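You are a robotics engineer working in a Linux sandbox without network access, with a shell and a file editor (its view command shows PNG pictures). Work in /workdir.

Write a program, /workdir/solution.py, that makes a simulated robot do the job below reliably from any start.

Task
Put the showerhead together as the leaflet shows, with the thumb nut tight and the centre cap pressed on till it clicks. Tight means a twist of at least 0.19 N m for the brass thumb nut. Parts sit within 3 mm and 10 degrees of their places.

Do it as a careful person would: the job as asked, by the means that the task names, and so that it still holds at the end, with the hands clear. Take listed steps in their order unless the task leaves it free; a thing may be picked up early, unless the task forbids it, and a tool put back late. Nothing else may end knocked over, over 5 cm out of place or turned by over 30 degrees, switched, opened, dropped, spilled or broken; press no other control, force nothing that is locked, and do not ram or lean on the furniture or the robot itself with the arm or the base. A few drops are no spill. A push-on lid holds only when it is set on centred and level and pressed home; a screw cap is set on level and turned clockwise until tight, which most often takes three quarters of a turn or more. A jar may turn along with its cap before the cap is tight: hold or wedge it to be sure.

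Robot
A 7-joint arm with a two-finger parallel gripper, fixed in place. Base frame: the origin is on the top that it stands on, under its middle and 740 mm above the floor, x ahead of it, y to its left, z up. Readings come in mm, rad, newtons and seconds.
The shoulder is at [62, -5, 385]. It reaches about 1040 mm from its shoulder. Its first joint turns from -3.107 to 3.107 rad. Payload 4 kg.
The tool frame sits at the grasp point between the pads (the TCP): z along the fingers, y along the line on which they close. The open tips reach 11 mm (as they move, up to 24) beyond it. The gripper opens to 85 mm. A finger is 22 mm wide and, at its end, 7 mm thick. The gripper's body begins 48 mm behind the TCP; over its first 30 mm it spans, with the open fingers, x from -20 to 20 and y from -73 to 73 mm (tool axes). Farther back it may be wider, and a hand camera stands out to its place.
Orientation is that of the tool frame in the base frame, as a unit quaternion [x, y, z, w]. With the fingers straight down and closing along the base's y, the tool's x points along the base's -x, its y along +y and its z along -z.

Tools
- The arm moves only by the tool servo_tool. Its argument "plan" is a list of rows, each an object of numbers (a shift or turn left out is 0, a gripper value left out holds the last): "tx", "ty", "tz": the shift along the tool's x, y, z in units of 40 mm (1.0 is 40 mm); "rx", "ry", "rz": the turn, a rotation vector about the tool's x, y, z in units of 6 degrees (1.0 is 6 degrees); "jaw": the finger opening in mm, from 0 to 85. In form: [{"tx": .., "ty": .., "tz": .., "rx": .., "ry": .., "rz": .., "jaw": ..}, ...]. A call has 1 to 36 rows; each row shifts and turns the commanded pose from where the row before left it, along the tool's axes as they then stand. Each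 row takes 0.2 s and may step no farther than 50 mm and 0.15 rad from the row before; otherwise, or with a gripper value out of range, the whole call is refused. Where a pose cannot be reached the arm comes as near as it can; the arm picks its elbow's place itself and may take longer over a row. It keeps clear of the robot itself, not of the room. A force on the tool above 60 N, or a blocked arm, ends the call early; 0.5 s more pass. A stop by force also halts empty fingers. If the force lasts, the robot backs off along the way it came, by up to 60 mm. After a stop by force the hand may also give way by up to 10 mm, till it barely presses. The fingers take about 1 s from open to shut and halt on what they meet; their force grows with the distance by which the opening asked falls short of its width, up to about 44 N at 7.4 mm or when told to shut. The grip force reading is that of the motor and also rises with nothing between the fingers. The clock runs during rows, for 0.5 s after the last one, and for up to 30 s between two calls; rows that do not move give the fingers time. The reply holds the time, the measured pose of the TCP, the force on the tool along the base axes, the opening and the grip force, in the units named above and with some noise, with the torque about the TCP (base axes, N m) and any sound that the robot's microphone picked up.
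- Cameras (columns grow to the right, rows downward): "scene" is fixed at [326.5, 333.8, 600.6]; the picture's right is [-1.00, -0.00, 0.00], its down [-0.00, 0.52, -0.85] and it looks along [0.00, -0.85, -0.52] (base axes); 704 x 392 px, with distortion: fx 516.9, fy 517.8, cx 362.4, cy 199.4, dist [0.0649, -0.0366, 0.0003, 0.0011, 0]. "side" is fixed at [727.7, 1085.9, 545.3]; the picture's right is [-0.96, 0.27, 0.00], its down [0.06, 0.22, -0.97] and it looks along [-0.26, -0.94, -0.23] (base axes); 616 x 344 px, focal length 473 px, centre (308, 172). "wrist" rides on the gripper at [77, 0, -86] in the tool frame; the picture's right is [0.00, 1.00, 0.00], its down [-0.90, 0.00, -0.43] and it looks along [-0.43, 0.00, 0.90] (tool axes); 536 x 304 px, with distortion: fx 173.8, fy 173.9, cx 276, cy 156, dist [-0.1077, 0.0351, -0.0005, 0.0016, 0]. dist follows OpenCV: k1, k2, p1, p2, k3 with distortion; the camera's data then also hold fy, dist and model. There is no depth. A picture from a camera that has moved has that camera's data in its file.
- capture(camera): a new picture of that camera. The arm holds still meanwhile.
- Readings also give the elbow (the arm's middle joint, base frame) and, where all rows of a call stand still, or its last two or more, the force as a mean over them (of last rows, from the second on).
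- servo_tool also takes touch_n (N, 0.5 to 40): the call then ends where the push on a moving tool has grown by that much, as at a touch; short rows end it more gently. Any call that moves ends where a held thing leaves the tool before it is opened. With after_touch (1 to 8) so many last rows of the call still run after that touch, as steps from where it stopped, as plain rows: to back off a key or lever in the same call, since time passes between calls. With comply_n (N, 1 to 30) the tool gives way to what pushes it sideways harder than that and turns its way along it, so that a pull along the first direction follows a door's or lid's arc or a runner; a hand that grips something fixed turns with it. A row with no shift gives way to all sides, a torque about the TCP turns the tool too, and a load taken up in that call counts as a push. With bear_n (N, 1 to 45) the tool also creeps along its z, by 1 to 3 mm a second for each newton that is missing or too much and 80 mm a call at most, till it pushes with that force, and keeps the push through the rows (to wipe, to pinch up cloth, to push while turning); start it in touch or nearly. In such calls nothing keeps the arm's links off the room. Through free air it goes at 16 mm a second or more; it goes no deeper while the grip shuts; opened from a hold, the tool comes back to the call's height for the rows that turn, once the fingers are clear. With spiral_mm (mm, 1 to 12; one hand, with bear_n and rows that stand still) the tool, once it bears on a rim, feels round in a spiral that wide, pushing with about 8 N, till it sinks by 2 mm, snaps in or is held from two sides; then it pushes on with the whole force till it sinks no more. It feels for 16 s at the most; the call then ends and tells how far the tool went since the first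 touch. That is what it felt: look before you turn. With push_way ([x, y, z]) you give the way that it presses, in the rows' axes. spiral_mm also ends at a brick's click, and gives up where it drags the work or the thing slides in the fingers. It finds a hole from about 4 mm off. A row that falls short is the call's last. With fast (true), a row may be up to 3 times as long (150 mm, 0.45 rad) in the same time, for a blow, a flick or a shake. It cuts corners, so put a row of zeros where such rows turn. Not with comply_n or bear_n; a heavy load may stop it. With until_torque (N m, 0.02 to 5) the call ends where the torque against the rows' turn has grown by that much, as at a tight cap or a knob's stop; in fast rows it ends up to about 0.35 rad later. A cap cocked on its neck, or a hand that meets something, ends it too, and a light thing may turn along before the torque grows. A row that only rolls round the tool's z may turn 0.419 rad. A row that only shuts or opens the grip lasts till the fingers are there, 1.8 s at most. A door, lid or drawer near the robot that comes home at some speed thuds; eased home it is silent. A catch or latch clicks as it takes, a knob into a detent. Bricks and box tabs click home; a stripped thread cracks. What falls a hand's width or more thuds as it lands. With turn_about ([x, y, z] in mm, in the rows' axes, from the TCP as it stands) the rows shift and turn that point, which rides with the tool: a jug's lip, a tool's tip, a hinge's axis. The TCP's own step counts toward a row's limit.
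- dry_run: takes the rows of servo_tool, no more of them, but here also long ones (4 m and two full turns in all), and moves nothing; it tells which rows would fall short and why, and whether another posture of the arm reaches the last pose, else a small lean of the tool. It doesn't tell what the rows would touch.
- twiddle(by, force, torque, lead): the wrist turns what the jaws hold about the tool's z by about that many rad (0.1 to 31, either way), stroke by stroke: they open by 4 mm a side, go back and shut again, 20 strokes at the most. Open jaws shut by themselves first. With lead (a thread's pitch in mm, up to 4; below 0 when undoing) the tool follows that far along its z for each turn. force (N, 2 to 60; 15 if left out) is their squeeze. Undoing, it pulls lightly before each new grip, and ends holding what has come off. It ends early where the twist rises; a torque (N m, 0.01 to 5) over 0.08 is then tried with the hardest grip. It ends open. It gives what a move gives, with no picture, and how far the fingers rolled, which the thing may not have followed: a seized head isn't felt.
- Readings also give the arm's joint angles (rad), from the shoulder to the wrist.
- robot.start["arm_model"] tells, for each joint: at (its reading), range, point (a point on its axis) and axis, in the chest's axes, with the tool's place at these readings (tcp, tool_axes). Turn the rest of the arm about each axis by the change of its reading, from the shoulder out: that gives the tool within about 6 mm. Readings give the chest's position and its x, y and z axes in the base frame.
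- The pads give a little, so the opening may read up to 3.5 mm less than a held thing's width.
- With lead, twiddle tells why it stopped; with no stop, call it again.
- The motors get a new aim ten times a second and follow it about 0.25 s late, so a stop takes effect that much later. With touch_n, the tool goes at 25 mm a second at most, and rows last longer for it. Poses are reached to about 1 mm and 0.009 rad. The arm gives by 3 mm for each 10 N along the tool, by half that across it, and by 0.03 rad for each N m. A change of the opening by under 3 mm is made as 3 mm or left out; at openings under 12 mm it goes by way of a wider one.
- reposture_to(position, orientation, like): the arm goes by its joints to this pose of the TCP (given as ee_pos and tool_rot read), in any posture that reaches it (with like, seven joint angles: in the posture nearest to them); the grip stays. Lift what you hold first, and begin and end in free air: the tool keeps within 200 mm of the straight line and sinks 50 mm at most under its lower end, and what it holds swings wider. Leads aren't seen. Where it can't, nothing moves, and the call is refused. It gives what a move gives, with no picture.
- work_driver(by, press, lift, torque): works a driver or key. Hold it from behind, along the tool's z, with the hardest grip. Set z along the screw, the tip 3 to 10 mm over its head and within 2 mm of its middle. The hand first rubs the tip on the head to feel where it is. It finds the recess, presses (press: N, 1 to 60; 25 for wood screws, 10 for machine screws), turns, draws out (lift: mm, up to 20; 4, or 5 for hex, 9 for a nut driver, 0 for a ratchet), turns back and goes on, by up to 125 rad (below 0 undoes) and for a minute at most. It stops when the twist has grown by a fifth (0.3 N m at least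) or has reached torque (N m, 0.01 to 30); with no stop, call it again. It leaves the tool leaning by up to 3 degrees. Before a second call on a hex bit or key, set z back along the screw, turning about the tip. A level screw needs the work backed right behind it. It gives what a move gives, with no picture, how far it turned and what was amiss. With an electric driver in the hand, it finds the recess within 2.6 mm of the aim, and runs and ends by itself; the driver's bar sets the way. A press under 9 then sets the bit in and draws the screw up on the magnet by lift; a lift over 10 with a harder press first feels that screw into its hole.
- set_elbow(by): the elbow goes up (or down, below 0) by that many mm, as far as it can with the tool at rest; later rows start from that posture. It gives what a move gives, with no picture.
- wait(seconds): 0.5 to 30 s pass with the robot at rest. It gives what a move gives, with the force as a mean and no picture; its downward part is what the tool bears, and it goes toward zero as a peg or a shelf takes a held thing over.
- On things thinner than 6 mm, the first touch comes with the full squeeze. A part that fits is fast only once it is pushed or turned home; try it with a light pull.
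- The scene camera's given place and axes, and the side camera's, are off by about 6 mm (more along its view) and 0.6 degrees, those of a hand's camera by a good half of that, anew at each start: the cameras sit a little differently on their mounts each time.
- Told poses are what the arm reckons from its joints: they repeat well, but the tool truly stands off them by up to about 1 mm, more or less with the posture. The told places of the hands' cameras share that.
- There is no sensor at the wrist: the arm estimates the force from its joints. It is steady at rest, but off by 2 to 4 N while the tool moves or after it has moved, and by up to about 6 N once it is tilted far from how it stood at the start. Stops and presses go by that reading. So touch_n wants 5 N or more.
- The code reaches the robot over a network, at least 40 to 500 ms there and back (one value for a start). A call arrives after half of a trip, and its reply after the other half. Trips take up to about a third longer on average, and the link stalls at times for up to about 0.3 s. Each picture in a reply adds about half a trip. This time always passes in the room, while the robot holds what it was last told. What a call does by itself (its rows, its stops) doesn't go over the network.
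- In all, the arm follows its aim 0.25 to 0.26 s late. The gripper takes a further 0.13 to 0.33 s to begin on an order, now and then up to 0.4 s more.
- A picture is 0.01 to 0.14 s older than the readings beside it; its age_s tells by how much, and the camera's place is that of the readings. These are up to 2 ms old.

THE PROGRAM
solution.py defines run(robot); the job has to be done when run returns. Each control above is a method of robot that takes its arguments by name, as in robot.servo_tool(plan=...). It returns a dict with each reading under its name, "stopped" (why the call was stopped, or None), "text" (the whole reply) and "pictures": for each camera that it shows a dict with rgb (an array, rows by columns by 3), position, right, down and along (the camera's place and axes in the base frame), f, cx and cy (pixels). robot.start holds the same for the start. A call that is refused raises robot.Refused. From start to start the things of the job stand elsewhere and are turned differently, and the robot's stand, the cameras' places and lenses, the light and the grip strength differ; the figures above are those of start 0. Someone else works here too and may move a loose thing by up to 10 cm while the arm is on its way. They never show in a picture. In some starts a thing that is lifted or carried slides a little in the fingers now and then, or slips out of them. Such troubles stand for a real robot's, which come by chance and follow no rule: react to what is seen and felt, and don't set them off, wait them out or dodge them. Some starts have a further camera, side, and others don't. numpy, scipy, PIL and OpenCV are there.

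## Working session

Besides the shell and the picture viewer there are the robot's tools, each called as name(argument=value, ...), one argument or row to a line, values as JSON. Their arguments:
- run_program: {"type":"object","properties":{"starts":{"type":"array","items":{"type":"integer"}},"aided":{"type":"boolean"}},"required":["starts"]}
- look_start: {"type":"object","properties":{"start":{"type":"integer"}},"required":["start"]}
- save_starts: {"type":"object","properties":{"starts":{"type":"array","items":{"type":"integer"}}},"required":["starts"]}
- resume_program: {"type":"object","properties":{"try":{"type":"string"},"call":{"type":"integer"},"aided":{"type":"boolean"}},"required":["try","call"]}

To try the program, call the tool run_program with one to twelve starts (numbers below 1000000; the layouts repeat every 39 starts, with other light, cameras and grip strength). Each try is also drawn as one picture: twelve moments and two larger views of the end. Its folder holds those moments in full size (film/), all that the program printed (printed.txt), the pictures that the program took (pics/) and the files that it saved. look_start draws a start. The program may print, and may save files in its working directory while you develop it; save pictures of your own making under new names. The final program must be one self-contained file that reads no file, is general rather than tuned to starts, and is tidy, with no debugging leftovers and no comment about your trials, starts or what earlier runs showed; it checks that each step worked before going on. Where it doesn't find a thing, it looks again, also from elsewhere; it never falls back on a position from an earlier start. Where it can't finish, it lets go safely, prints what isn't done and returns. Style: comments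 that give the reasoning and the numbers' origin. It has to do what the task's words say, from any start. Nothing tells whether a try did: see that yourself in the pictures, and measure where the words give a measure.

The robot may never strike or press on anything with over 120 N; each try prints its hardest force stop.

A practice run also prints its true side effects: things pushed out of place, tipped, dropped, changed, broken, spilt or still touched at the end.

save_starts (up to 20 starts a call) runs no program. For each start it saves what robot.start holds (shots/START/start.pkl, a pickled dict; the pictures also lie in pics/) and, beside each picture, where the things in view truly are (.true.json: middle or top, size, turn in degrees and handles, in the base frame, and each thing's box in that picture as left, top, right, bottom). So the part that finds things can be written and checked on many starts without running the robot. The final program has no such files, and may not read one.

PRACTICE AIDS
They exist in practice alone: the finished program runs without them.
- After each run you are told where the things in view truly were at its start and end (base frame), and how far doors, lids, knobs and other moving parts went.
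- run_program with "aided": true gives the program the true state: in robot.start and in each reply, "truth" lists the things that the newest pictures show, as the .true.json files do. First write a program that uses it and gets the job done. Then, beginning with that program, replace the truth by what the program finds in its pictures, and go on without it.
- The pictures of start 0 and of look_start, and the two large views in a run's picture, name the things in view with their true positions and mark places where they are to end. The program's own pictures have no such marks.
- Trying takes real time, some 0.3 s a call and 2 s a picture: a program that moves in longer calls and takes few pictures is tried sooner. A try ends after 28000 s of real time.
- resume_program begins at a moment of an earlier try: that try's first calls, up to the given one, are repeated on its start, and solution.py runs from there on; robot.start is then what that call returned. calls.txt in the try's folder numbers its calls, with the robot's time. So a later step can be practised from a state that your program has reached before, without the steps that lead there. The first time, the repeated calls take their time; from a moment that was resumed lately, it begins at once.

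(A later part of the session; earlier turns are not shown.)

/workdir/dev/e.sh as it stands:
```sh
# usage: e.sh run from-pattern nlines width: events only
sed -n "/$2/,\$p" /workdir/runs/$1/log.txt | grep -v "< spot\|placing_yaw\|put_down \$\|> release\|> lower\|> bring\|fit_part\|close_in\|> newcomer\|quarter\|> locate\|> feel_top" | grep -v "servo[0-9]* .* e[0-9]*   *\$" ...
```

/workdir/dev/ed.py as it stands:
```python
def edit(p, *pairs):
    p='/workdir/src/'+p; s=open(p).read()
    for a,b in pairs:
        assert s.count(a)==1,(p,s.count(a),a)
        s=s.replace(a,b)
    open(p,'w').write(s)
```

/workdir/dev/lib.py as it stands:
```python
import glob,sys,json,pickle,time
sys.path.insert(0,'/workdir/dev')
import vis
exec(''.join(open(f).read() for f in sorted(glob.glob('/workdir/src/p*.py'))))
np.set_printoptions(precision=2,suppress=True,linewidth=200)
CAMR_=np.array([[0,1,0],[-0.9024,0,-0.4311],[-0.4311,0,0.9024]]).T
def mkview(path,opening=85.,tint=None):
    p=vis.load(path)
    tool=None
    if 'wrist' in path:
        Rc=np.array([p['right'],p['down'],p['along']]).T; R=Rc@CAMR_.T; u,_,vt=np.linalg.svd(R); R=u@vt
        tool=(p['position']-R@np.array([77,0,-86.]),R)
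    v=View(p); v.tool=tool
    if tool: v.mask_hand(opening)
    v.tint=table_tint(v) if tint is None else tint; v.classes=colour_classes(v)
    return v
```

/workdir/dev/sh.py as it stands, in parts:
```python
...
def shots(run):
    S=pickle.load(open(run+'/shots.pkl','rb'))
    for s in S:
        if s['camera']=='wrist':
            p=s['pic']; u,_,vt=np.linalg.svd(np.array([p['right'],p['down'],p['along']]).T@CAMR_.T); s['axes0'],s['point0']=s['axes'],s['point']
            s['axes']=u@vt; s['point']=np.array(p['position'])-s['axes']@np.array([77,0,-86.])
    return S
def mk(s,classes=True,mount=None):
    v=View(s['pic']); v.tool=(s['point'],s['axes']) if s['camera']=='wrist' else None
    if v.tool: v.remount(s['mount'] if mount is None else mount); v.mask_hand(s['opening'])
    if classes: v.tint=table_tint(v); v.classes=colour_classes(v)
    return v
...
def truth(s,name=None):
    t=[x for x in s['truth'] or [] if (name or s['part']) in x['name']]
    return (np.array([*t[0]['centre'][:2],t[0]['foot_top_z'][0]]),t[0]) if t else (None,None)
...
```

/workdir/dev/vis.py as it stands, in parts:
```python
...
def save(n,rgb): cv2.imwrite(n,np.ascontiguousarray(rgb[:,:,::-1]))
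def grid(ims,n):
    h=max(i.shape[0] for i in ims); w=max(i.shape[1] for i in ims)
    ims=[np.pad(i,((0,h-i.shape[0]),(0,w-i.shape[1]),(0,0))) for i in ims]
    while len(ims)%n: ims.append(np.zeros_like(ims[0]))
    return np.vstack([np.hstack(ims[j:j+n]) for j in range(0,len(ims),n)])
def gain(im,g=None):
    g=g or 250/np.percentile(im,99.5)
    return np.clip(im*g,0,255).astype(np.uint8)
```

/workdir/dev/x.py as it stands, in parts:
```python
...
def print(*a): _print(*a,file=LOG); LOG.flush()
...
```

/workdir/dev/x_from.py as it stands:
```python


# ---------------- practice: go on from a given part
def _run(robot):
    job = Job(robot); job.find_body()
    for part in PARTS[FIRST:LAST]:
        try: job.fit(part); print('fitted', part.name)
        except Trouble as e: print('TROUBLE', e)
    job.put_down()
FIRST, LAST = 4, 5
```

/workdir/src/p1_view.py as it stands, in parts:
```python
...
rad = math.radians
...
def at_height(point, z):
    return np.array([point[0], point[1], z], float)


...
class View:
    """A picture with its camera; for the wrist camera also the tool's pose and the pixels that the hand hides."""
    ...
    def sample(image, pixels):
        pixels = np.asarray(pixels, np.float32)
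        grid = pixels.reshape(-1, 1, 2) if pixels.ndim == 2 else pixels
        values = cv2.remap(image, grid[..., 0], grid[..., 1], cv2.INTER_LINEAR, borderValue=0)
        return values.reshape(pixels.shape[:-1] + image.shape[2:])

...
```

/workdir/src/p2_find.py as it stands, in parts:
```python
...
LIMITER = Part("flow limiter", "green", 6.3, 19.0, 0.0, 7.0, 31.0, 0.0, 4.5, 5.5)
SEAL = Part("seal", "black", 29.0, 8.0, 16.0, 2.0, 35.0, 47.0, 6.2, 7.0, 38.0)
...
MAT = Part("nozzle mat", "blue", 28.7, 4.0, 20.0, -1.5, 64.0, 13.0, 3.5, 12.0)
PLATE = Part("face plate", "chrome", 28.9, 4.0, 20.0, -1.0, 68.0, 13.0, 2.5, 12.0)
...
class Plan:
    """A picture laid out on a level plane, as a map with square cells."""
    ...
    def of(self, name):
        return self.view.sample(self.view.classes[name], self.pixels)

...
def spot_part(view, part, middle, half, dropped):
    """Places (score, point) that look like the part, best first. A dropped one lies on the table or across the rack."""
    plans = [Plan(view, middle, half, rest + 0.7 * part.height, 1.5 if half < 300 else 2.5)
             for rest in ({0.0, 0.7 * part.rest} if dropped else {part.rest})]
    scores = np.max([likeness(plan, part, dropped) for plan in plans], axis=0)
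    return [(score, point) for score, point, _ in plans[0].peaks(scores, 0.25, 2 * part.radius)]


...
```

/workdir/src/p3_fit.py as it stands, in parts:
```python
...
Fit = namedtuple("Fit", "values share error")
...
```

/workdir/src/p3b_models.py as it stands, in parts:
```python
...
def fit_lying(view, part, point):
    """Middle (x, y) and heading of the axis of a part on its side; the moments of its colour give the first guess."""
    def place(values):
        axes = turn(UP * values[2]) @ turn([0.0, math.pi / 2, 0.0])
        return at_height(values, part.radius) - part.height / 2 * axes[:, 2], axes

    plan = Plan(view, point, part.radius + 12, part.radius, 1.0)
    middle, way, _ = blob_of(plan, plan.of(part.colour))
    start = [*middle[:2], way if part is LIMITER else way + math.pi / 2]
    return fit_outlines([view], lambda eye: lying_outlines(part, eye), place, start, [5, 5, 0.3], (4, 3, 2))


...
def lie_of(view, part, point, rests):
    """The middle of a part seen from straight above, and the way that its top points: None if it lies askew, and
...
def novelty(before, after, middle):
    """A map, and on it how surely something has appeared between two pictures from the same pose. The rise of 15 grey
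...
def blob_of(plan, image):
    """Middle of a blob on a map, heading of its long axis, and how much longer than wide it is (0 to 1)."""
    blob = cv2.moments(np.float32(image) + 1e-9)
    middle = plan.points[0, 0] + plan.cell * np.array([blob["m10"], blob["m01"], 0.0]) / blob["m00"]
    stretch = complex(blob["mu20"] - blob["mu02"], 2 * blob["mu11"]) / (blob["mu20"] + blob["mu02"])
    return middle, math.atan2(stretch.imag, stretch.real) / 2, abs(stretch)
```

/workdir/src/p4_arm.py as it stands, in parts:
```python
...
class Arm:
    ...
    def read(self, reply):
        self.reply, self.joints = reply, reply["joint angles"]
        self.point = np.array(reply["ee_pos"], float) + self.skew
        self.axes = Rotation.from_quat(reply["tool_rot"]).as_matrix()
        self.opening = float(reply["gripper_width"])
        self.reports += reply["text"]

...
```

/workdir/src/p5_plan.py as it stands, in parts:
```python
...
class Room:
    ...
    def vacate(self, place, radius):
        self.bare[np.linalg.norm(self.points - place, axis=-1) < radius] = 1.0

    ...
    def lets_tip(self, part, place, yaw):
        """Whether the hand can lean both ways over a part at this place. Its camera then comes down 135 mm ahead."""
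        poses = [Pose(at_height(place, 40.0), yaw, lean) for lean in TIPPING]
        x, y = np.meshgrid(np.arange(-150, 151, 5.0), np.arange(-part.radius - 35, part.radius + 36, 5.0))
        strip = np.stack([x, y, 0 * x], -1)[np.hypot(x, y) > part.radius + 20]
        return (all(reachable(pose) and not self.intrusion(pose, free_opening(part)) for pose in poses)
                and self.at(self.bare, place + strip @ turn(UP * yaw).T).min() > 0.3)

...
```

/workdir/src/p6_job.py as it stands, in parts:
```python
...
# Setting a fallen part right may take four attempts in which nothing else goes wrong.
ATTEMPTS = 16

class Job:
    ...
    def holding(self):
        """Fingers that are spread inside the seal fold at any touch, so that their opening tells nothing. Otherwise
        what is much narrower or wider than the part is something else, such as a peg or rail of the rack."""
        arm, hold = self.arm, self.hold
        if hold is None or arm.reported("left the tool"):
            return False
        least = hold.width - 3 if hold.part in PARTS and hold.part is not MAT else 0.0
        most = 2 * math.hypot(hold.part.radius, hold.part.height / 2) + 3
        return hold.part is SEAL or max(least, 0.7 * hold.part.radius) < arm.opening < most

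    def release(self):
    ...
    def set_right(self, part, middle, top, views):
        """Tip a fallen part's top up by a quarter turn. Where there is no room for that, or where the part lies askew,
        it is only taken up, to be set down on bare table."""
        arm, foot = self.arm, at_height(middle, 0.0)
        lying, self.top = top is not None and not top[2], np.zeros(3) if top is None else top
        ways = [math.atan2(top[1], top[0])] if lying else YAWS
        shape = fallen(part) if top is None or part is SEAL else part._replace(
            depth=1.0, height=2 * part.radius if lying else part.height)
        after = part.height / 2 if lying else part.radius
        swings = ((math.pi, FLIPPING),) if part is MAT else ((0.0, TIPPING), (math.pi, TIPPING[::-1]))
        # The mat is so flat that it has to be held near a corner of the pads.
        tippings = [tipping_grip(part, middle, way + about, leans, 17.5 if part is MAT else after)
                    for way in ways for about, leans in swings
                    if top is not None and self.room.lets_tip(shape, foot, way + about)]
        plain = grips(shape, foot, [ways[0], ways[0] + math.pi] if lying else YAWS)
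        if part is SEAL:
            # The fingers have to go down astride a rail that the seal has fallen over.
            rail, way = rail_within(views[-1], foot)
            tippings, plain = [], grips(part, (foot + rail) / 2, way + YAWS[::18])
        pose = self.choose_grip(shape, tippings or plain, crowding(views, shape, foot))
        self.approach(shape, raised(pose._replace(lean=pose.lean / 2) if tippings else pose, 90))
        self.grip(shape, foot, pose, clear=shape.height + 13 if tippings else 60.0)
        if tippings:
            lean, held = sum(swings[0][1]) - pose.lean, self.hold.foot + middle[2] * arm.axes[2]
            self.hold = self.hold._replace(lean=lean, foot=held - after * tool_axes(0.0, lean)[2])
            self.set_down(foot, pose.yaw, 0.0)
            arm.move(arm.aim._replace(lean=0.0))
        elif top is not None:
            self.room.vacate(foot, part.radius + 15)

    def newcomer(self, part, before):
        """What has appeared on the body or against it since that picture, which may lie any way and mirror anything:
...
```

View /workdir/dev/o.png

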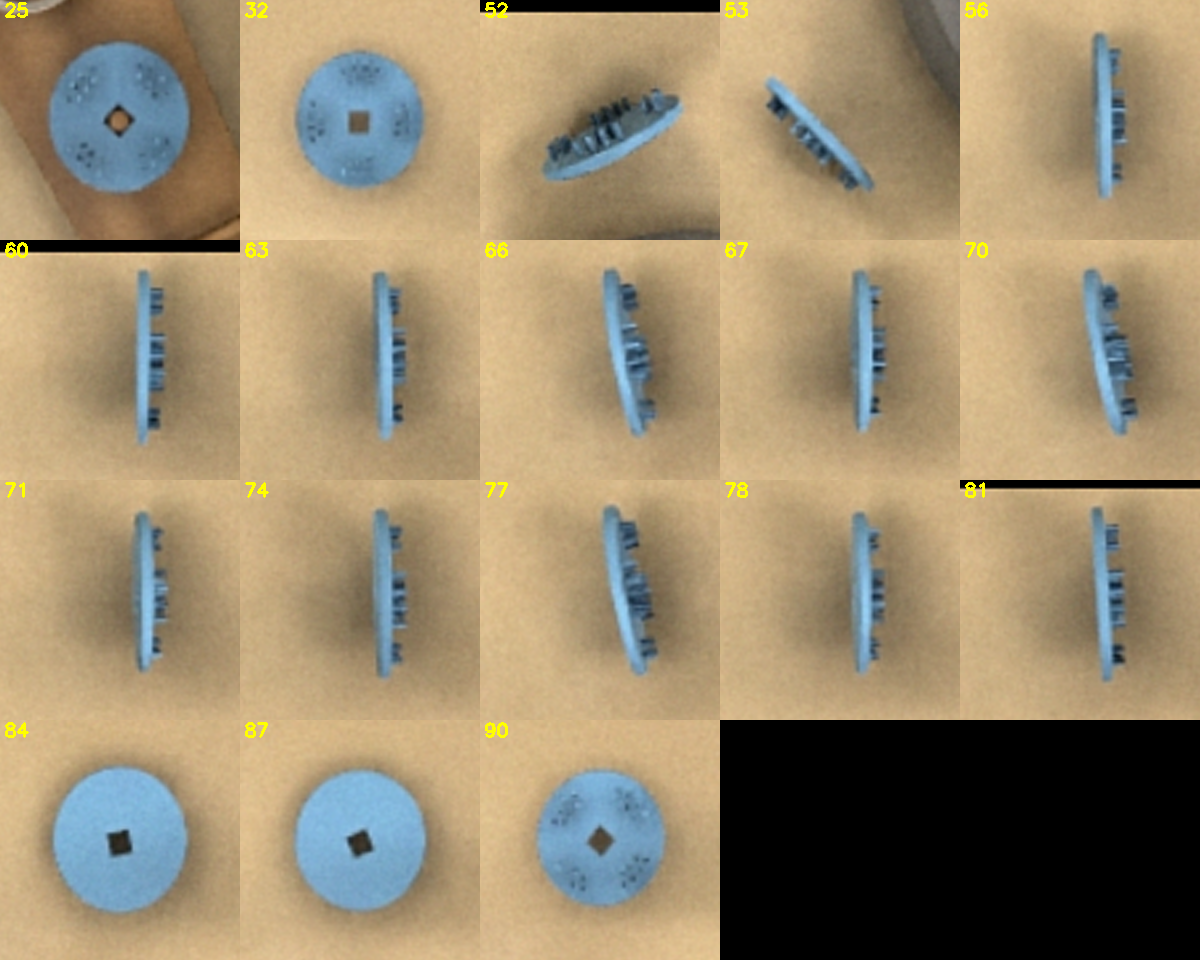

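```bash
cd /workdir && sed -n '/> fit face plate/,/> fit thumb nut/p' runs/054_start111/log.txt | sed -n '/> clear_body/,$p' | grep -v "< spot\|placing_yaw\|put_down \$\|> release\|close_in\|> newcomer\|quarter\|> locate" | sed -E "s/ +/ /g; s/\[ /[/g; s/ Tz [-0-9.]* / /; s/ J3 .* e[0-9]+//; s/; the commanded pose now lies[^]]*//" | cut -c1-170 | head -120; sed -n '/> fit face plate/,/> fit thumb nut/p' runs/054_start108/log.txt | grep "grip\|servo3\|locate\|!" | sed -E "s/ +/ /g; s/\[ /[/g; s/ Tz [-0-9.]* / /; s/ J3 .* e[0-9]+//; s/; the commanded pose now lies[^]]*//" | cut -c1-170
```

```text
 > clear_body face plate view 
 #508 t962 servo1 [160.27 -453.55 308.24] F [-0.8 -0.5 1.7] w 85.1 g 0.1 
 #509 shot98 wrist 
 < newcomer [[284.76 -560.07 0. ],0.91,0.04]
 < choose_grip P([284.76 -560.07 20.34],-20,0)
 #510 t964 servo8 [284.57 -559.65 149.04] F [-2.1 2.2 1.2] w 71.3 g 0.0 
 #511 t965 servo1 [284.47 -560.45 130.54] F [-2. 1.3 2.3] w 71.3 g 0.0 
 > grip face plate [284.76 -560.07 0. ] P([284.76 -560.07 20.34],-20,0) {'clear': np.float64(109.66001537279243)}
 #512 t966 servo1 [284.47 -560.35 129.84] F [-2.1 1.4 2.3] w 71.3 g 0.0 
 #513 t972 servo22 [284.77 -559.95 19.34] F [-2.1 -0.7 2.6] w 71.3 g 0.1 {'touch_n': 8.0} 
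 #514 t972 servo1 [284.77 -559.85 19.54] F [-1.9 -0.5 2.7] w 71.3 g 0.1 
 #515 t975 servo3 [285.37 -561.75 24.04] F [-0.7 -1. 5.6] w 51.7 g 0.5 
 #516 t977 servo4 [284.77 -559.85 34.94] F [-0.6 -1.2 0.3] w 51.3 g 0.0 {'touch_n': 25.0} foot 10.9
 ! grip Miss('the face plate sits askew in the fingers')
 > set_down [-40. -340. 0.] -3.08 140.00 
 #517 t978 servo4 [285.47 -559.75 139.74] F [-0.1 0.4 1.3] w 51.3 g 0.0 
 #518 t983 servo21 [-42.13 -340.05 139.34] F [0.1 0.1 1.6] w 51.3 g 0.0 
 #519 t991 servo36 [-42.33 -340.35 20.54] F [-1.5 2.6 3.5] w 51.3 g 0.5 {'touch_n': 6.0} ["stopped in row 32: touch] foot -3.5
 #520 t992 servo3 [-41.93 -340.45 20.54] F [-1.9 1.8 3.2] w 68.4 g 0.1 
 #521 t994 servo3 [-41.43 -340.05 35.54] F [-3.3 1.5 1.3] w 68.4 g 0.1 
 #522 t995 servo4 [-41.03 -340.05 130.04] F [-1.2 1.3 2.1] w 68.4 g 0.1 
 #523 t996 servo1 [-41.73 -341.05 149.94] F [-1.3 0.4 2.1] w 68.4 g 0.0 
 #524 t998 servo6 [-41.43 -339.45 310.34] F [-0.7 -0.4 1.9] w 68.4 g 0.0 
 #525 t1002 servo14 [161.07 -454.35 309.54] F [0.5 0.6 1.7] w 85.1 g 0.0 
 #526 shot99 wrist 
 < newcomer [[285.29 -558.04 0. ],0.05,0.05]
 < choose_grip P([285.29 -558.04 20.34],-120,0)
 #527 t1004 servo6 [284.76 -558.95 150.14] F [-1.6 0.5 0.6] w 71.3 g 0.1 
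 #528 t1006 servo1 [285.76 -558.15 129.94] F [-2.1 1.2 0.4] w 71.3 g 0.1 
 > grip face plate [285.29 -558.04 0. ] P([285.29 -558.04 20.34],-120,0) {'clear': np.float64(109.66001537279243)}
 #529 t1006 servo1 [285.86 -557.95 130.34] F [-2.2 1.4 0.3] w 71.3 g 0.2 
 #530 t1012 servo22 [284.96 -557.95 20.14] F [-0.9 0.5 2.5] w 71.3 g 0.2 {'touch_n': 8.0} 
 #531 t1015 servo3 [284.26 -559.15 24.34] F [-0.6 -0.8 2.6] w 51.3 g 0.1 ['stopped in row 3: the held thing left the tool; c=m'] 
 #532 t1016 servo3 [284.56 -559.55 23.44] F [-0.7 -0.3 2.2] w 68.4 g 0.1 
 #533 t1018 servo3 [284.46 -559.15 38.14] F [-1. -0.1 -0.2] w 68.0 g 0.1 
 #534 t1020 servo4 [285.76 -559.75 129.74] F [0.4 -0.1 2.2] w 68.4 g 0.1 
 ! grip Miss('the face plate is not between the fingers')
 #535 t1020 servo1 [284.86 -559.45 149.64] F [1.1 1.2 -0.6] w 68.0 g 0.1 
 #536 t1022 servo6 [285.56 -558.65 310.24] F [1. 2.8 -0.1] w 68.4 g 0.0 
 #537 t1024 servo6 [160.06 -454.35 309.24] F [-1.9 1. 1.3] w 85.1 g 0.0 
 #538 shot100 wrist 
 < newcomer [[287.15 -560. 0. ],1.09,0.02]
 < choose_grip P([287.15 -560. 20.34],20,0)
 #539 t1028 servo14 [286.97 -560.65 149.44] F [1. 2.4 2. ] w 71.3 g 0.2 
 #540 t1030 servo1 [287.07 -559.95 129.94] F [0.2 1.3 2. ] w 71.3 g 0.1 
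 > grip face plate [287.15 -560. 0. ] P([287.15 -560. 20.34],20,0) {'clear': np.float64(109.66001537279243)}
 #541 t1030 servo1 [287.07 -559.55 129.74] F [0.2 1.4 1.7] w 71.3 g 0.1 
 #542 t1036 servo22 [286.17 -559.35 19.54] F [-1.1 1.1 2.6] w 71.3 g 0.2 {'touch_n': 8.0} 
 #543 t1036 servo1 [286.27 -559.35 19.64] F [-1.2 1. 2.1] w 71.3 g 0.0 
 #544 t1038 servo3 [287.47 -561.65 24.04] F [-0.9 -0.3 7.2] w 51.7 g 1.6 
 #545 t1040 servo4 [286.97 -559.35 35.04] F [-0.6 0.9 1. ] w 51.3 g 0.1 {'touch_n': 25.0} foot 11.0
 ! grip Miss('the face plate sits askew in the fingers')
 > set_down [-40. -340. 0.] -3.08 140.00 
 #546 t1042 servo4 [286.87 -559.35 139.44] F [-1.6 0.6 0.3] w 51.3 g 0.0 
 #547 t1048 servo27 [-39.83 -339.65 140.54] F [-1.1 0.2 1. ] w 51.3 g 0.1 
 #548 t1055 servo36 [-40.83 -340.55 20.54] F [-1.4 1.2 2.7] w 51.3 g 0.0 {'touch_n': 6.0} ["stopped in row 32: touch] foot -3.5
 #549 t1057 servo3 [-40.63 -340.25 20.44] F [-1.2 1.5 1.8] w 68.4 g 0.0 
 #550 t1058 servo3 [-39.93 -340.35 35.94] F [-1.2 0.9 1.3] w 68.4 g 0.0 
 #551 t1060 servo4 [-39.73 -340.05 129.84] F [-1.1 -0.1 1.7] w 68.4 g 0.1 
 #552 t1061 servo1 [-39.83 -339.75 150.64] F [-0.7 1.2 2. ] w 68.4 g 0.0 
 #553 t1063 servo6 [-39.13 -340.15 309.84] F [-1.1 1.3 1.6] w 68.4 g 0.1 
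 #554 t1066 servo14 [160.47 -454.65 308.84] F [-3.3 0. 1.2] w 85.1 g 0.1 
 #555 shot101 wrist 
 < newcomer [[285.44 -556.64 0. ],0.00,0.04]
 < choose_grip P([285.44 -556.64 20.34],-70,0)
 #556 t1070 servo6 [285.07 -555.95 150.04] F [-0.2 0.5 0.8] w 71.3 g 0.1 
 #557 t1071 servo1 [285.87 -556.75 129.44] F [-0.7 -0.4 2.1] w 71.3 g 0.0 
 > grip face plate [285.44 -556.64 0. ] P([285.44 -556.64 20.34],-70,0) {'clear': np.float64(109.66001537279243)}
 #558 t1072 servo1 [285.87 -556.75 129.64] F [-0.5 -0.5 2.3] w 71.3 g 0.1 
 #559 t1077 servo22 [284.87 -556.05 19.94] F [-1.4 1.1 3.7] w 71.3 g 0.1 {'touch_n': 8.0} 
 #560 t1079 servo3 [285.27 -555.95 20.14] F [-1.3 1.3 4. ] w 57.6 g 25.6 
 #561 t1081 servo3 [285.27 -556.55 34.94] F [-1.9 1.9 1. ] w 57.6 g 26.2 {'touch_n': 25.0} foot 14.8
 > set_down [-40. -340. 0.] -3.08 140.00 
 #562 t1082 servo4 [285.17 -556.15 140.04] F [-0.4 0.9 0.1] w 57.6 g 25.5 
 #563 t1086 servo16 [-39.83 -340.85 141.24] F [-0.4 -1.3 0.4] w 57.2 g 24.2 
 #564 t1094 servo36 [-40.63 -340.85 20.34] F [-0.6 0.3 0.9] w 57.2 g 24.2 {'touch_n': 6.0} ["stopped in row 33: touch] foot 0.2
 #565 t1096 servo3 [-40.43 -340.85 20.24] F [-0.4 0.4 0.7] w 68.0 g 0.0 
 #566 t1097 servo3 [-39.53 -340.45 35.74] F [-0.4 -0.4 0.2] w 68.0 g 0.0 
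 #567 t1099 servo4 [-39.03 -340.15 130.84] F [-1. -1.4 0. ] w 68.0 g 0.0 
 #568 t1100 servo1 [-39.33 -340.75 149.84] F [1.9 -0.3 2.2] w 68.0 g 0.1 
 #569 t1102 servo6 [-39.33 -340.15 309.94] F [-0.2 0.3 1.6] w 68.0 g 0.1 
 #570 t1105 servo14 [161.07 -454.55 310.04] F [-0.2 1.2 1.7] w 85.1 g 0.0 
 #571 shot102 wrist 
 < clear_body True
 > fetch face plate 
 #572 t1108 servo6 [-49.63 -367.84 310.04] F [-0.9 0.7 1. ] w 85.1 g 0.0 
 #573 shot103 wrist 
 #574 t1110 servo5 [-27.93 -274.04 149.93] F [0. 0.3 2.6] w 85.1 g 0.1 
 #575 shot104 wrist 
 < fit_part Fit([-49.67 -340.99 -0. ],0.83,0.21)
 < locate [[-49.67 -340.99 2. ],[0. 0. 1.],[view,view]]
 < choose_grip P([-47.13 -335.55 20.14],-115,0)
 #576 t1113 servo2 [-47.72 -336.15 149.54] F [-0.5 0.5 3.5] w 71.3 g 0.1 
 #577 t1114 servo3 [-47.42 -335.55 65.74] F [0.3 0.7 0.4] w 71.3 g 0.1 
 #578 shot105 wrist 
 < fit_part Fit([-50.17 -341.85 -0. ],0.48,0.32)
 > grip face plate [-49.67 -340.99 -0. ] P([-47.13 -335.55 20.14],-115,0) 
 #579 t1116 servo2 [-47.62 -336.04 49.93] F [-1.5 -0.3 1.6] w 71.3 g 0.1 
 #580 t1118 servo6 [-47.02 -335.64 20.13] F [-1. 1.5 -0.7] w 71.3 g 0.1 {'touch_n': 8.0} 
 #581 t1119 servo3 [-47.02 -335.64 20.63] F [-0.9 1.6 -0.5] w 57.6 g 42.3 
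 #582 t1121 servo3 [-47.32 -335.14 35.53] F [-1.3 0.4 -1.6] w 57.6 g 42.9 {'touch_n': 25.0} foot 14.9
 > bring 
 #583 t1122 servo3 [-47.12 -335.04 118.63] F [1.7 2.3 2. ] w 57.6 g 42.0 
 #584 t1125 servo10 [175.58 -523.64 117.63] F [-0.7 0.9 0.7] w 57.6 g 41.9 
 > lower 
 > feel_down [176.76 -529.34 68. ] 11.27 
 #585 t1126 servo1 [175.38 -523.54 117.93] F [-0.5 0.7 0.7] w 57.6 g 42.1 
 #586 t1129 servo9 [175.38 -523.14 88.63] F [-1.3 3. 1.8] w 57.6 g 42.7 {'touch_n': 8.0} ["stopped in row 9: touch] foot 68.0
 < feel_down 0.01
 #587 t1131 servo3 [175.38 -523.14 88.53] F [-1. 2.7 0.9] w 68.4 g 0.0 
 #588 t1132 servo3 [174.98 -522.94 103.63] F [0. 1.3 -0.1] w 68.4 g 0.0 
 #589 t1133 servo1 [175.18 -523.64 130.23] F [-0.1 0.1 1. ] w 68.4 g 0.0 
 > feel_top face plate 10.00 
 #590 t1136 servo12 [177.48 -529.54 129.93] F [-0.6 2. 0.9] w 13.2 g 0.0 
 #591 t1139 servo12 [176.88 -529.54 95.93] F [-0.6 -0.3 1.2] w 13.2 g 0.1 {'touch_n': 10.0} ["stopped in row 12: touch] 
 #592 t1140 servo2 [177.38 -528.74 134.63] F [0.3 0. 2.2] w 13.2 g 0.1 
 < feel_top -0.45
> fit thumb nut 
 > locate face plate 
 < locate [[-12.39 291.65 22. ],[0. 0. 1.],[view,view]]
 < choose_grip P([-12.39 291.65 38.34],95,0)
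 > grip face plate [-12.39 291.65 20. ] P([-12.39 291.65 38.34],95,0) 
 #168 t324 servo3 [-11.94 291.78 38.76] F [-1.8 1.5 0.4] w 57.2 g 35.5 
 #169 t325 servo3 [-12.14 291.78 53.46] F [1.3 1. -0.6] w 57.2 g 35.3 {'touch_n': 25.0} foot 34.7
 #170 t327 servo3 [-12.34 291.58 117.06] F [-0.2 0.8 -1.2] w 57.2 g 35.5 
 ! bring Miss('the arm was stopped (stopped in row 7: the held thing left the tool; the commanded pose is now the measured one)')
 #172 t332 servo3 [119.76 411.58 117.76] F [-0.6 -0.9 -4.1] w 67.5 g 0.0 
 #173 t334 servo3 [118.86 411.48 132.26] F [-0.7 -1.6 -2.4] w 67.5 g 0.1 
 > locate face plate 
 < locate [[91.43 389.17 22. ],[0. 0. 1.],[view,view]]
 < choose_grip P([91.43 389.17 38.34],50,0)
 ! fetch Miss('the face plate is no longer where it was')
 #187 t354 servo3 [91.17 388.75 150.87] F [-1.7 0.6 -0.6] w 71.2 g 0.1 
 > locate face plate 
 #191 t361 servo3 [92.58 411.85 309.57] F [1.8 0.6 -3.2] w 85.2 g 0.1 
 < locate [[92.43 385.67 2. ],None,[view,view]]
 < choose_grip P([92.43 385.67 20.34],50,0)
 > grip face plate [92.43 385.67 0. ] P([92.43 385.67 20.34],50,0) {'clear': 60.0}
 #200 t377 servo3 [92.18 385.65 35.65] F [-1.6 -0.7 -2.3] w 58.0 g 28.9 
 #201 t379 servo3 [92.18 385.55 50.95] F [-1.6 -0.9 -2.9] w 58.0 g 28.4 {'touch_n': 25.0} foot 15.3
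 ! grip Miss('the face plate sits askew in the fingers')
 ! set_right Miss('the face plate sits askew in the fingers')
 ! fetch Miss('the face plate sits askew in the fingers')
 #202 t381 servo3 [91.88 385.45 139.85] F [0. -0.8 -2.8] w 58.0 g 28.5 
 #204 t391 servo33 [289.48 349.95 19.65] F [-0.6 1.1 -0.4] w 58.0 g 28.7 {'touch_n': 6.0} ["stopped in row 33: touch] foot -16.0
 #205 t393 servo3 [289.68 350.05 19.65] F [-0.4 1.3 -1.4] w 67.5 g 0.2 
 #206 t395 servo3 [289.68 349.75 34.65] F [-0.6 2.6 -2.7] w 67.5 g 0.1 
 > locate face plate 
 < locate [[292.14 349.3 2. ],[0. 0. 1.],[view,view]]
 < choose_grip P([286.16 348.78 20.14],5,0)
 #217 t416 servo3 [286.19 349.14 65.36] F [-0.1 -0.7 -0.6] w 71.2 g 0.1 
 > grip face plate [292.14 349.3 -0. ] P([286.16 348.78 20.14],5,0) 
 #221 t423 servo3 [285.78 348.73 20.66] F [-1.4 -0.3 3. ] w 58.0 g 36.4 
 #222 t425 servo3 [285.98 348.13 35.36] F [-1. -0.7 -2.7] w 58.0 g 36.4 {'touch_n': 25.0} foot 14.7
 #223 t426 servo3 [286.28 348.63 118.86] F [0.4 -0.5 0.5] w 58.0 g 35.9 
 #227 t435 servo3 [207.98 488.73 88.56] F [1.5 0.4 -1.2] w 68.8 g 0.1 
 #228 t437 servo3 [207.88 489.23 103.36] F [-1.8 0.3 -2.6] w 68.8 g 0.1 
```

```bash
cd /workdir && cat > dev/t54.py <<'E'
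exec(open('/workdir/dev/sh.py').read())
for run in ['/workdir/runs/054_start111']+sorted(glob.glob('/workdir/runs/04[389]_*')):
    S=shots(run)
    for k,s in enumerate(S):
        if s['part']!='nozzle mat' or (s['stack'] or [0])[-1]!='close_in': continue
        f,t=truth(s)
        if t and (t['tilt']<8 or t['tilt']>172): continue
        if not t and '054' not in run: continue
        v=mk(s); found=spot_part(v,MAT,at_height(v.position,0),150,True)
        if not found: continue
        p=found[0][1]
        plan=Plan(v,p,MAT.radius+12,MAT.radius,1.0); m,way,st=blob_of(plan,plan.of('blue'))
        fit=fit_lying(v,MAT,p)
        print(run[-12:],k,t and t['tilt'],p,m,f'way {way:.2f} stretch {st:.2f}',fit.values,f'{fit.share:.2f}',lie_of(v,MAT,p,{0,20})[1])
E
python3 dev/t54.py
```

```text
054_start111 25 None [ 278.69 -731.02    2.8 ] [ 279.16 -730.35   28.7 ] way -1.04 stretch 0.00 [ 279.16 -730.35    0.53] 0.00 [0. 0. 1.]
054_start111 32 None [-161.25 -426.72    2.8 ] [-160.38 -425.63   28.7 ] way 1.29 stretch 0.00 [-160.38 -425.63    2.86] 0.00 [0. 0. 1.]
054_start111 52 None [-146.49  -76.62    2.8 ] [-146.02  -70.64   28.7 ] way -0.91 stretch 0.89 [-148.16  -70.32    0.63] 1.00 [0.81 0.59 0.  ]
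054_start111 53 None [-139.01  -64.18    2.8 ] [-149.35  -70.95   28.7 ] way -0.94 stretch 0.94 [-148.61  -70.83    0.63] 1.00 [0.81 0.59 0.  ]
054_start111 56 None [-154.96 -256.77    2.8 ] [-162.15 -249.43   28.7 ] way 0.94 stretch 0.94 [-159.99 -250.72    2.54] 0.53 None
054_start111 60 None [-156.38 -261.08    2.8 ] [-164.   -253.13   28.7 ] way 0.85 stretch 0.94 [-162.16 -254.11    2.43] 0.91 [-0.76  0.66  0.  ]
054_start111 63 None [-155.84 -256.09    2.8 ] [-162.67 -248.21   28.7 ] way 0.93 stretch 0.94 [-160.48 -249.51    2.53] 0.56 None
054_start111 66 None [-151.04 -259.96    2.8 ] [-161.12 -249.5    28.7 ] way 0.94 stretch 0.90 [-160.67 -249.39    2.51] 0.91 [-0.81  0.59  0.  ]
054_start111 67 None [-154.17 -252.35    2.8 ] [-162.62 -248.14   28.7 ] way 0.93 stretch 0.93 [-160.75 -249.71    2.51] 0.56 None
054_start111 70 None [-150.93 -260.07    2.8 ] [-161.55 -249.42   28.7 ] way 0.94 stretch 0.90 [-161.17 -249.37    2.51] 0.91 [-0.81  0.59  0.  ]
054_start111 71 None [-153.69 -253.14    2.8 ] [-162.6  -248.13   28.7 ] way 0.94 stretch 0.93 [-160.68 -249.97    2.5 ] 0.75 [-0.8  0.6  0. ]
054_start111 74 None [-153.63 -253.23    2.8 ] [-161.73 -247.47   28.7 ] way 0.94 stretch 0.93 [-160.96 -248.45    2.38] 0.41 None
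054_start111 77 None [-149.61 -259.27    2.8 ] [-160.42 -249.06   28.7 ] way 0.93 stretch 0.91 [-159.97 -248.81    2.51] 0.94 [-0.81  0.59  0.  ]
054_start111 78 None [-153.75 -252.66    2.8 ] [-161.54 -247.67   28.7 ] way 0.93 stretch 0.94 [-159.37 -249.31    2.54] 0.53 None
054_start111 81 None [-153.24 -255.      2.8 ] [-161.57 -248.07   28.7 ] way 0.92 stretch 0.94 [-159.8  -248.95    2.51] 0.94 [-0.8   0.59  0.  ]
054_start111 84 None [-188.5  -228.87    2.8 ] [-187.48 -228.23   28.7 ] way -0.82 stretch 0.01 [-187.48 -228.23    0.75] 0.00 [-0. -0. -1.]
054_start111 87 None [-191.46 -248.49    2.8 ] [-190.16 -247.27   28.7 ] way -0.90 stretch 0.01 [-190.16 -247.27    0.67] 0.00 [-0. -0. -1.]
054_start111 90 None [-205.01 -223.76    2.8 ] [-204.89 -223.24   28.7 ] way 0.11 stretch 0.00 [-204.89 -223.24    1.68] 0.00 [0. 0. 1.]
/043_start12 47 12 [ 725.16 -232.45    2.8 ] [ 725.16 -231.26   28.7 ] way 1.41 stretch 0.01 [ 725.16 -231.26    2.98] 0.00 None
/043_start12 50 90 [ 330.81 -206.8     2.8 ] [ 338.45 -212.14   28.7 ] way 1.08 stretch 0.92 [ 336.44 -211.33    2.65] 0.75 [-0.88  0.47  0.  ]
/043_start12 55 90 [ 183.52 -336.8     2.8 ] [ 169.92 -340.82   28.7 ] way -1.17 stretch 0.91 [ 170.01 -340.4     0.41] 0.91 [0.92 0.4  0.  ]
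/043_start12 62 90 [ 177.71 -339.5     2.8 ] [ 168.52 -341.21   28.7 ] way -1.17 stretch 0.92 [ 170.85 -339.93    0.4 ] 0.65 None
/043_start12 64 90 [ 183.42 -336.      2.8 ] [ 169.72 -340.25   28.7 ] way -1.17 stretch 0.91 [ 169.82 -340.02    0.41] 0.94 [0.92 0.4  0.  ]
/043_start13 35 10 [351.91 329.95   2.8 ] [350.77 330.12  28.7 ] way 0.85 stretch 0.01 [350.77 330.12   2.43] 0.00 None
/043_start14 35 19 [774.65 136.83   2.8 ] [774.33 137.55  28.7 ] way 0.56 stretch 0.04 [773.73 134.99   1.97] 0.31 None
/043_start25 36 164 [ 357.2  -718.21    2.8 ] [ 358.44 -718.32   28.7 ] way -0.32 stretch 0.04 [ 358.44 -718.32    1.25] 0.00 [-0. -0. -1.]
/048_start12 47 19 [ 751.14 -231.88    2.8 ] [ 751.55 -231.94   28.7 ] way 1.33 stretch 0.03 [ 753.91 -233.62    2.94] 0.34 None
/048_start12 50 19 [ 750.55 -233.87    2.8 ] [ 750.11 -233.08   28.7 ] way 1.31 stretch 0.03 [ 753.11 -232.52    2.88] 0.38 [0. 0. 1.]
/048_start12 54 19 [ 747.36 -232.76    2.8 ] [ 748.15 -232.7    28.7 ] way 1.28 stretch 0.03 [ 750.54 -234.4     2.91] 0.22 [0. 0. 1.]
/048_start12 63 13 [ 739.78 -245.83    2.8 ] [ 738.86 -245.36   28.7 ] way -1.10 stretch 0.02 [ 733.96 -248.18    0.91] 0.28 None
/048_start12 72 21 [ 798.14 -240.89    2.8 ] [ 797.81 -241.39   28.7 ] way -1.53 stretch 0.07 [ 797.81 -241.39    0.04] 0.00 [0. 0. 1.]
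/048_start13 48 164 [340.98 281.88   2.8 ] [340.87 282.47  28.7 ] way -0.34 stretch 0.04 [342.04 285.81   0.89] 0.00 None
/048_start13 75 167 [405.62 108.78   2.8 ] [404.99 108.57  28.7 ] way -0.74 stretch 0.01 [404.99 108.57   0.83] 0.00 None
/048_start13 78 171 [412.44 110.17   2.8 ] [412.83 110.01  28.7 ] way -0.39 stretch 0.02 [412.83 110.01   1.18] 0.00 None
/048_start13 81 172 [410.94 109.17   2.8 ] [411.48 109.67  28.7 ] way -1.42 stretch 0.01 [411.48 109.67   0.15] 0.00 None
/048_start24 49 165 [365.73 487.98   2.8 ] [366.57 488.6   28.7 ] way 1.55 stretch 0.03 [366.57 488.6    3.12] 0.00 None
/048_start24 52 161 [368.35 489.42   2.8 ] [368.43 490.44  28.7 ] way 1.33 stretch 0.04 [368.43 490.44   2.9 ] 0.00 None
/048_start24 55 162 [365.83 488.98   2.8 ] [365.9  489.28  28.7 ] way 1.39 stretch 0.04 [365.9  489.28   2.96] 0.00 None
/048_start24 81 22 [370.85 507.63   2.8 ] [369.85 507.19  28.7 ] way 1.51 stretch 0.07 [372.4  507.     2.76] 0.00 None
/048_start24 84 22 [370.97 507.93   2.8 ] [370.9  508.29  28.7 ] way 1.55 stretch 0.07 [370.9  508.29   3.12] 0.00 None
/048_start32 56 25 [ 306.49 -742.85    2.8 ] [ 307.42 -742.31   28.7 ] way -0.47 stretch 0.08 [ 307.42 -742.31    1.1 ] 0.00 None
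/048_start32 60 25 [ 306.31 -747.96    2.8 ] [ 305.51 -747.14   28.7 ] way -0.49 stretch 0.08 [ 305.51 -747.14    1.08] 0.00 None
/048_start32 64 25 [ 304.48 -756.28    2.8 ] [ 305.28 -755.94   28.7 ] way -0.45 stretch 0.08 [ 305.28 -755.94    1.12] 0.00 None
/048_start32 73 27 [ 333.49 -746.06    2.8 ] [ 333.45 -746.28   28.7 ] way 0.72 stretch 0.10 [ 333.45 -746.28    2.29] 0.00 None
/048_start32 82 10 [ 317.35 -731.35    2.8 ] [ 317.66 -731.24   28.7 ] way 1.10 stretch 0.01 [ 317.66 -731.24    2.67] 0.00 None
/048_start32 85 10 [ 316.62 -731.24    2.8 ] [ 316.9  -730.91   28.7 ] way 0.99 stretch 0.00 [ 320.84 -731.79    2.83] 0.19 None
/048_start32 88 27 [ 315.43 -737.24    2.8 ] [ 315.97 -737.52   28.7 ] way -0.76 stretch 0.10 [ 315.97 -737.52    0.81] 0.00 None
/049_start16 33 139 [ 389.7  -625.78    2.8 ] [ 389.16 -625.84   28.7 ] way -0.75 stretch 0.24 [ 386.79 -626.11    0.67] 0.00 None
/049_start19 30 12 [ 360.11 -625.47    2.8 ] [ 359.63 -625.74   28.7 ] way -0.26 stretch 0.03 [ 361.4  -623.91    1.58] 0.00 [0. 0. 1.]
/049_start22 30 169 [ 193.45 -609.18    2.8 ] [ 193.87 -608.62   28.7 ] way 0.31 stretch 0.01 [ 193.87 -608.62    1.88] 0.00 [-0. -0. -1.]
/049_start22 33 169 [ 195.45 -611.8     2.8 ] [ 196.19 -610.3    28.7 ] way -0.85 stretch 0.01 [ 196.19 -610.3     0.72] 0.00 [-0. -0. -1.]
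/049_start22 36 168 [ 195.46 -609.31    2.8 ] [ 196.17 -608.14   28.7 ] way -0.93 stretch 0.02 [ 193.13 -610.17    0.27] 0.00 [-0. -0. -1.]
/049_start22 39 168 [ 196.66 -604.61    2.8 ] [ 196.48 -604.48   28.7 ] way -0.96 stretch 0.02 [ 196.48 -604.48    0.61] 0.00 [-0. -0. -1.]
```

```bash
cd /workdir && grep -n "shot\|< newcomer" runs/054_start111/log.txt | sed -n '/shot5[3-9]/,/shot60/p' | head -14; cat > dev/t55.py <<'E'
exec(open('/workdir/dev/sh.py').read())
S=shots('/workdir/runs/054_start111')
b=mk(S[23]); print(S[23]['stack'])
ims=[]
for k in (54,57,58):
    s=S[k]; a=mk(s); print(k,s['stack'],s['point'],S[23]['point'])
    plan,ch=novelty(b,a,s['origin'])
    n=ch.shape[0]; c=slice(n//2-110,n//2+110)
    ims+=[cv2.resize(x[c,c],None,fx=1.8,fy=1.8) for x in (vis.gain(View.sample(b.rgb,Plan(b,s['origin'],290,25.,1.5).pixels)),vis.gain(View.sample(a.rgb,plan.pixels)),np.uint8(np.dstack([ch*255]*3)))]
vis.save('/workdir/dev/o.png',vis.grid(ims,3))
E
python3 dev/t55.py
```

```text
436:    #220 shot53 wrist 
466:   #236 shot54 wrist 
471:   #238 shot55 wrist 
475:    #240 shot56 wrist 
505:   #256 shot57 wrist 
506:  < newcomer [[ 109.44 -537.55    0.  ],0.15,0.54]
526:   #270 shot58 wrist 
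531:   #272 shot59 wrist 
535:    #274 shot60 wrist 
['fit']
54 ['fit', 'clear_body', 'newcomer'] [ 160.94 -453.98  309.09] [ 159.89 -454.32  310.  ]
57 ['fit', 'clear_body', 'newcomer'] [ 159.66 -453.81  310.12] [ 159.89 -454.32  310.  ]
58 ['fit', 'clear_body', 'newcomer'] [ 160.52 -454.32  310.57] [ 159.89 -454.32  310.  ]
```

View /workdir/dev/o.png

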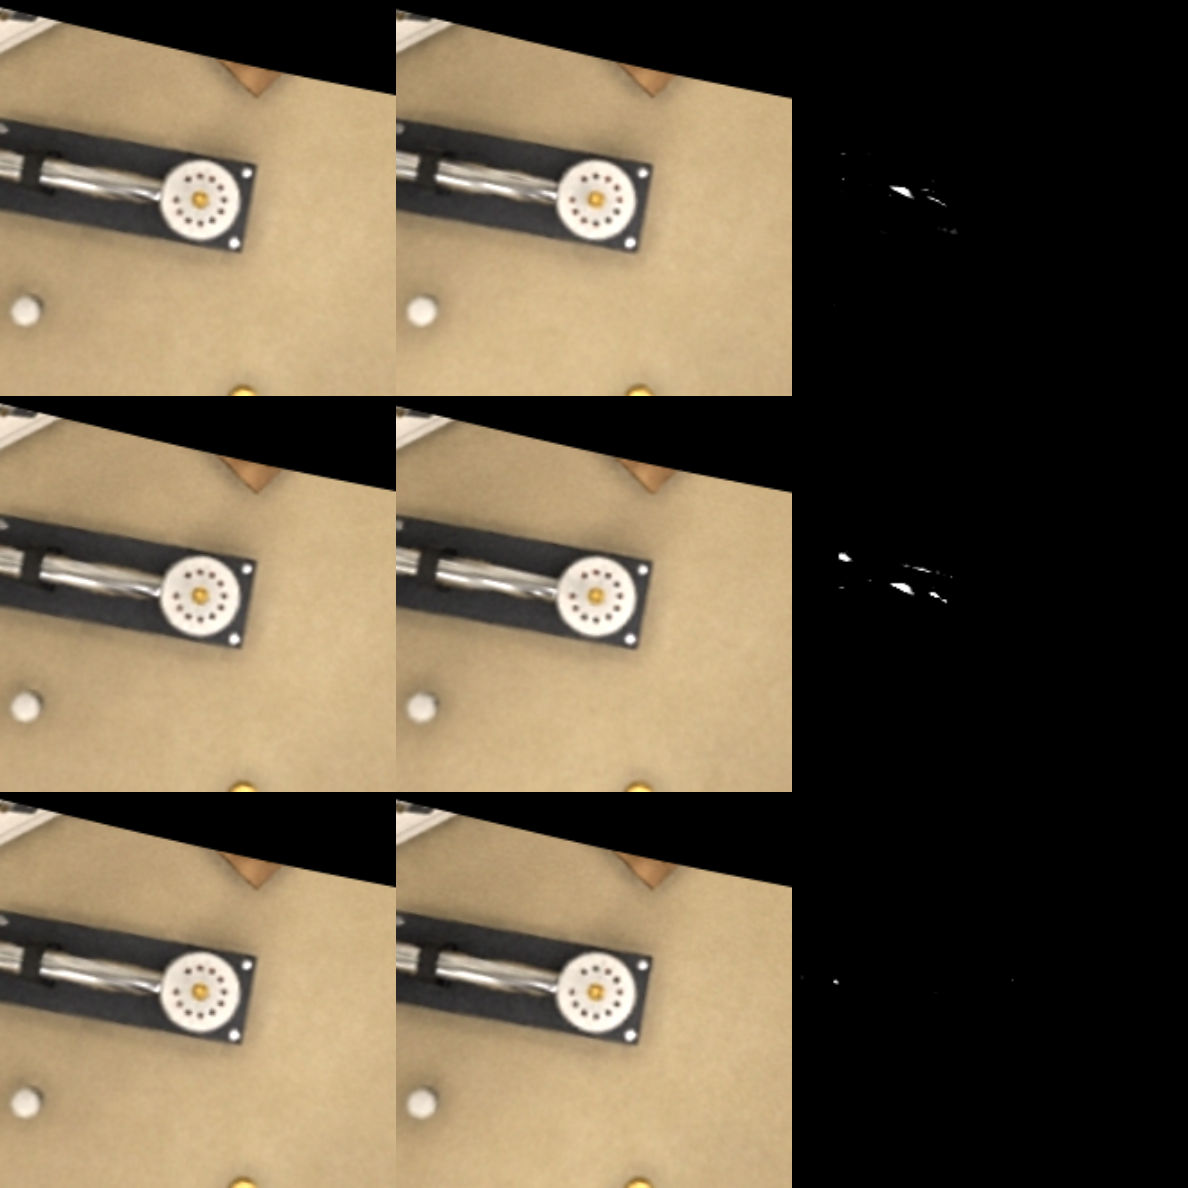

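```bash
cd /workdir && python3 - <<'E'
exec(open('dev/ed.py').read())
edit('p3b_models.py',
('''    middle, way, _ = blob_of(plan, plan.of(part.colour))
    start = [*middle[:2], way if part is LIMITER else way + math.pi / 2]
''','''    middle, way, stretch = blob_of(plan, plan.of(part.colour))
    start = [*middle[:2], way if part is LIMITER else way + math.pi / 2]
    if part is MAT:
        # Its nozzles blur one flank, but only on its edge is the mat a narrow streak.
        return Fit(start, stretch, 0.0)
'''))
edit('p4_arm.py',
('''        self.opening = float(reply["gripper_width"])
''','''        self.opening, self.squeeze = float(reply["gripper_width"]), float(reply["gripper_force"])
'''))
edit('p6_job.py',
('''        return hold.part is SEAL or max(least, 0.7 * hold.part.radius) < arm.opening < most
''','''        return hold.part is SEAL or (max(least, 0.7 * hold.part.radius) < arm.opening < most and arm.squeeze > 0.5)
'''),
('''        it is only taken up, to be set down on bare table."""
        arm, foot = self.arm, at_height(middle, 0.0)
        lying, self.top = top is not None and not top[2], np.zeros(3) if top is None else top
''','''        it is only taken up, to be set down on bare table. A flat one on its edge is set down aslant, to topple."""
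        arm, foot = self.arm, at_height(middle, 0.0)
        lying = top is not None and not top[2]
        topples = lying and part in (MAT, PLATE)
        self.top = np.zeros(3) if top is None or topples else top
'''),
('''                    if top is not None and self.room.lets_tip(shape, foot, way + about)]''',
 '''                    if self.top.any() and self.room.lets_tip(shape, foot, way + about)]'''),
('''            self.room.vacate(foot, part.radius + 15)
''','''            self.room.vacate(foot, part.radius + 15)
            self.hold = self.hold._replace(lean=pose.lean + rad(30) * topples)
'''),
("ATTEMPTS = 16","ATTEMPTS = 20"))
E
sh dev/b.sh dev/x_from.py; grep -n "capture" runs/054_start111/calls.txt | sed -n 52,58p; grep -n "shot.*tilt 90" runs/043_start12/log.txt
```

```text
216:216 387.2 s capture
218:218 390.1 s capture
220:220 395.0 s capture
236:236 433.6 s capture
238:238 437.0 s capture
240:240 439.4 s capture
256:256 474.0 s capture
650:   #357 shot48 wrist truth [ 339. -213.    0.] yaw -28.0 tilt 90
655:   #359 shot49 wrist truth [ 339. -213.    0.] yaw -28.0 tilt 90
659:    #361 shot50 wrist truth [ 339. -213.    0.] yaw -28.0 tilt 90
689:   #377 shot51 wrist truth [ 168. -342.    0.] yaw -157.0 tilt 90
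694:   #379 shot52 wrist truth [ 168. -342.    0.] yaw -157.0 tilt 90
702:   #381 shot53 wrist truth [ 168. -342.    0.] yaw -157.0 tilt 90
705:   #383 shot54 wrist truth [ 168. -342.    0.] yaw -157.0 tilt 90
709:    #385 shot55 wrist truth [ 168. -342.    0.] yaw -157.0 tilt 90
712:   #386 shot56 scene truth [ 168. -342.    0.] yaw -157.0 tilt 90
713:   #387 shot57 side truth [ 168. -342.    0.] yaw -157.0 tilt 90
718:   #390 shot58 wrist truth [ 168. -342.    0.] yaw -157.0 tilt 90
720:   #391 shot59 scene truth [ 168. -342.    0.] yaw -157.0 tilt 90
721:   #392 shot60 side truth [ 168. -342.    0.] yaw -157.0 tilt 90
725:   #394 shot61 wrist truth [ 168. -342.    0.] yaw -157.0 tilt 90
729:    #396 shot62 wrist truth [ 168. -342.    0.] yaw -157.0 tilt 90
734:   #399 shot63 wrist truth [ 168. -342.    0.] yaw -157.0 tilt 90
738:    #401 shot64 wrist truth [ 168. -342.    0.] yaw -157.0 tilt 90
743:   #404 shot65 wrist truth [ 168. -342.    0.] yaw -157.0 tilt 90
745:   #405 shot66 scene truth [ 168. -342.    0.] yaw -157.0 tilt 90
746:   #406 shot67 side truth [ 168. -342.    0.] yaw -157.0 tilt 90
750:   #408 shot68 wrist truth [ 168. -342.    0.] yaw -157.0 tilt 90
753:   #410 shot69 wrist truth [ 168. -342.    0.] yaw -157.0 tilt 90
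756:   #412 shot70 wrist truth [ 168. -342.    0.] yaw -157.0 tilt 90
758:   #413 shot71 scene truth [ 168. -342.    0.] yaw -157.0 tilt 90
759:   #414 shot72 side truth [ 168. -342.    0.] yaw -157.0 tilt 90
763:   #416 shot73 wrist truth [ 168. -342.    0.] yaw -157.0 tilt 90
770:#418 shot74 wrist truth [ 168. -342.    0.] yaw -157.0 tilt 90
```

resume_program(
  try="runs/054_start111",
  call=216,
  aided=true,
)

```text
start 111: the program ran to its end; ended at 540 s after 80 calls; force stops 0; side effects: none; picture: runs/055_start111/film.png
truly, at the start (base frame, mm): green flow limiter middle [335.0, -584.0, 10.0], turned -71.0 degrees; black seal middle [224.0, -677.0, 20.0], turned 135.0 degrees; orange rotor middle [364.0, -668.0, 5.0], turned 70.0 degrees; white spray chamber middle [316.0, -505.0, 11.0], turned 45.0 degrees; blue nozzle mat middle [280.0, -732.0, 25.0], turned 155.0 degrees; chrome face plate middle [335.0, -787.0, 22.0], turned 120.0 degrees; brass thumb nut middle [216.0, -353.0, 5.0], turned 35.0 degrees; white centre cap middle [26.0, -433.0, 7.0], turned -127.0 degrees; leaflet middle [0.0, -768.0, 133.0], turned 152.0 degrees
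truly, at the end (base frame, mm): green flow limiter middle [162.0, -533.0, 41.0], turned 145.0 degrees; black seal middle [177.0, -530.0, 39.0], turned 150.0 degrees; orange rotor middle [177.0, -530.0, 55.0], turned 55.0 degrees; white spray chamber middle [177.0, -530.0, 53.0], turned 30.0 degrees; blue nozzle mat middle [177.0, -530.0, 68.0], turned -171.0 degrees; chrome face plate middle [335.0, -787.0, 22.0], turned 120.0 degrees; brass thumb nut middle [216.0, -353.0, 5.0], turned 35.0 degrees; white centre cap middle [26.0, -433.0, 7.0], turned -127.0 degrees; oak peg board middle [280.0, -732.0, 13.0], turned 135.0 degrees; leaflet middle [0.0, -768.0, 133.0], turned 152.0 degrees
fitted nozzle mat
```

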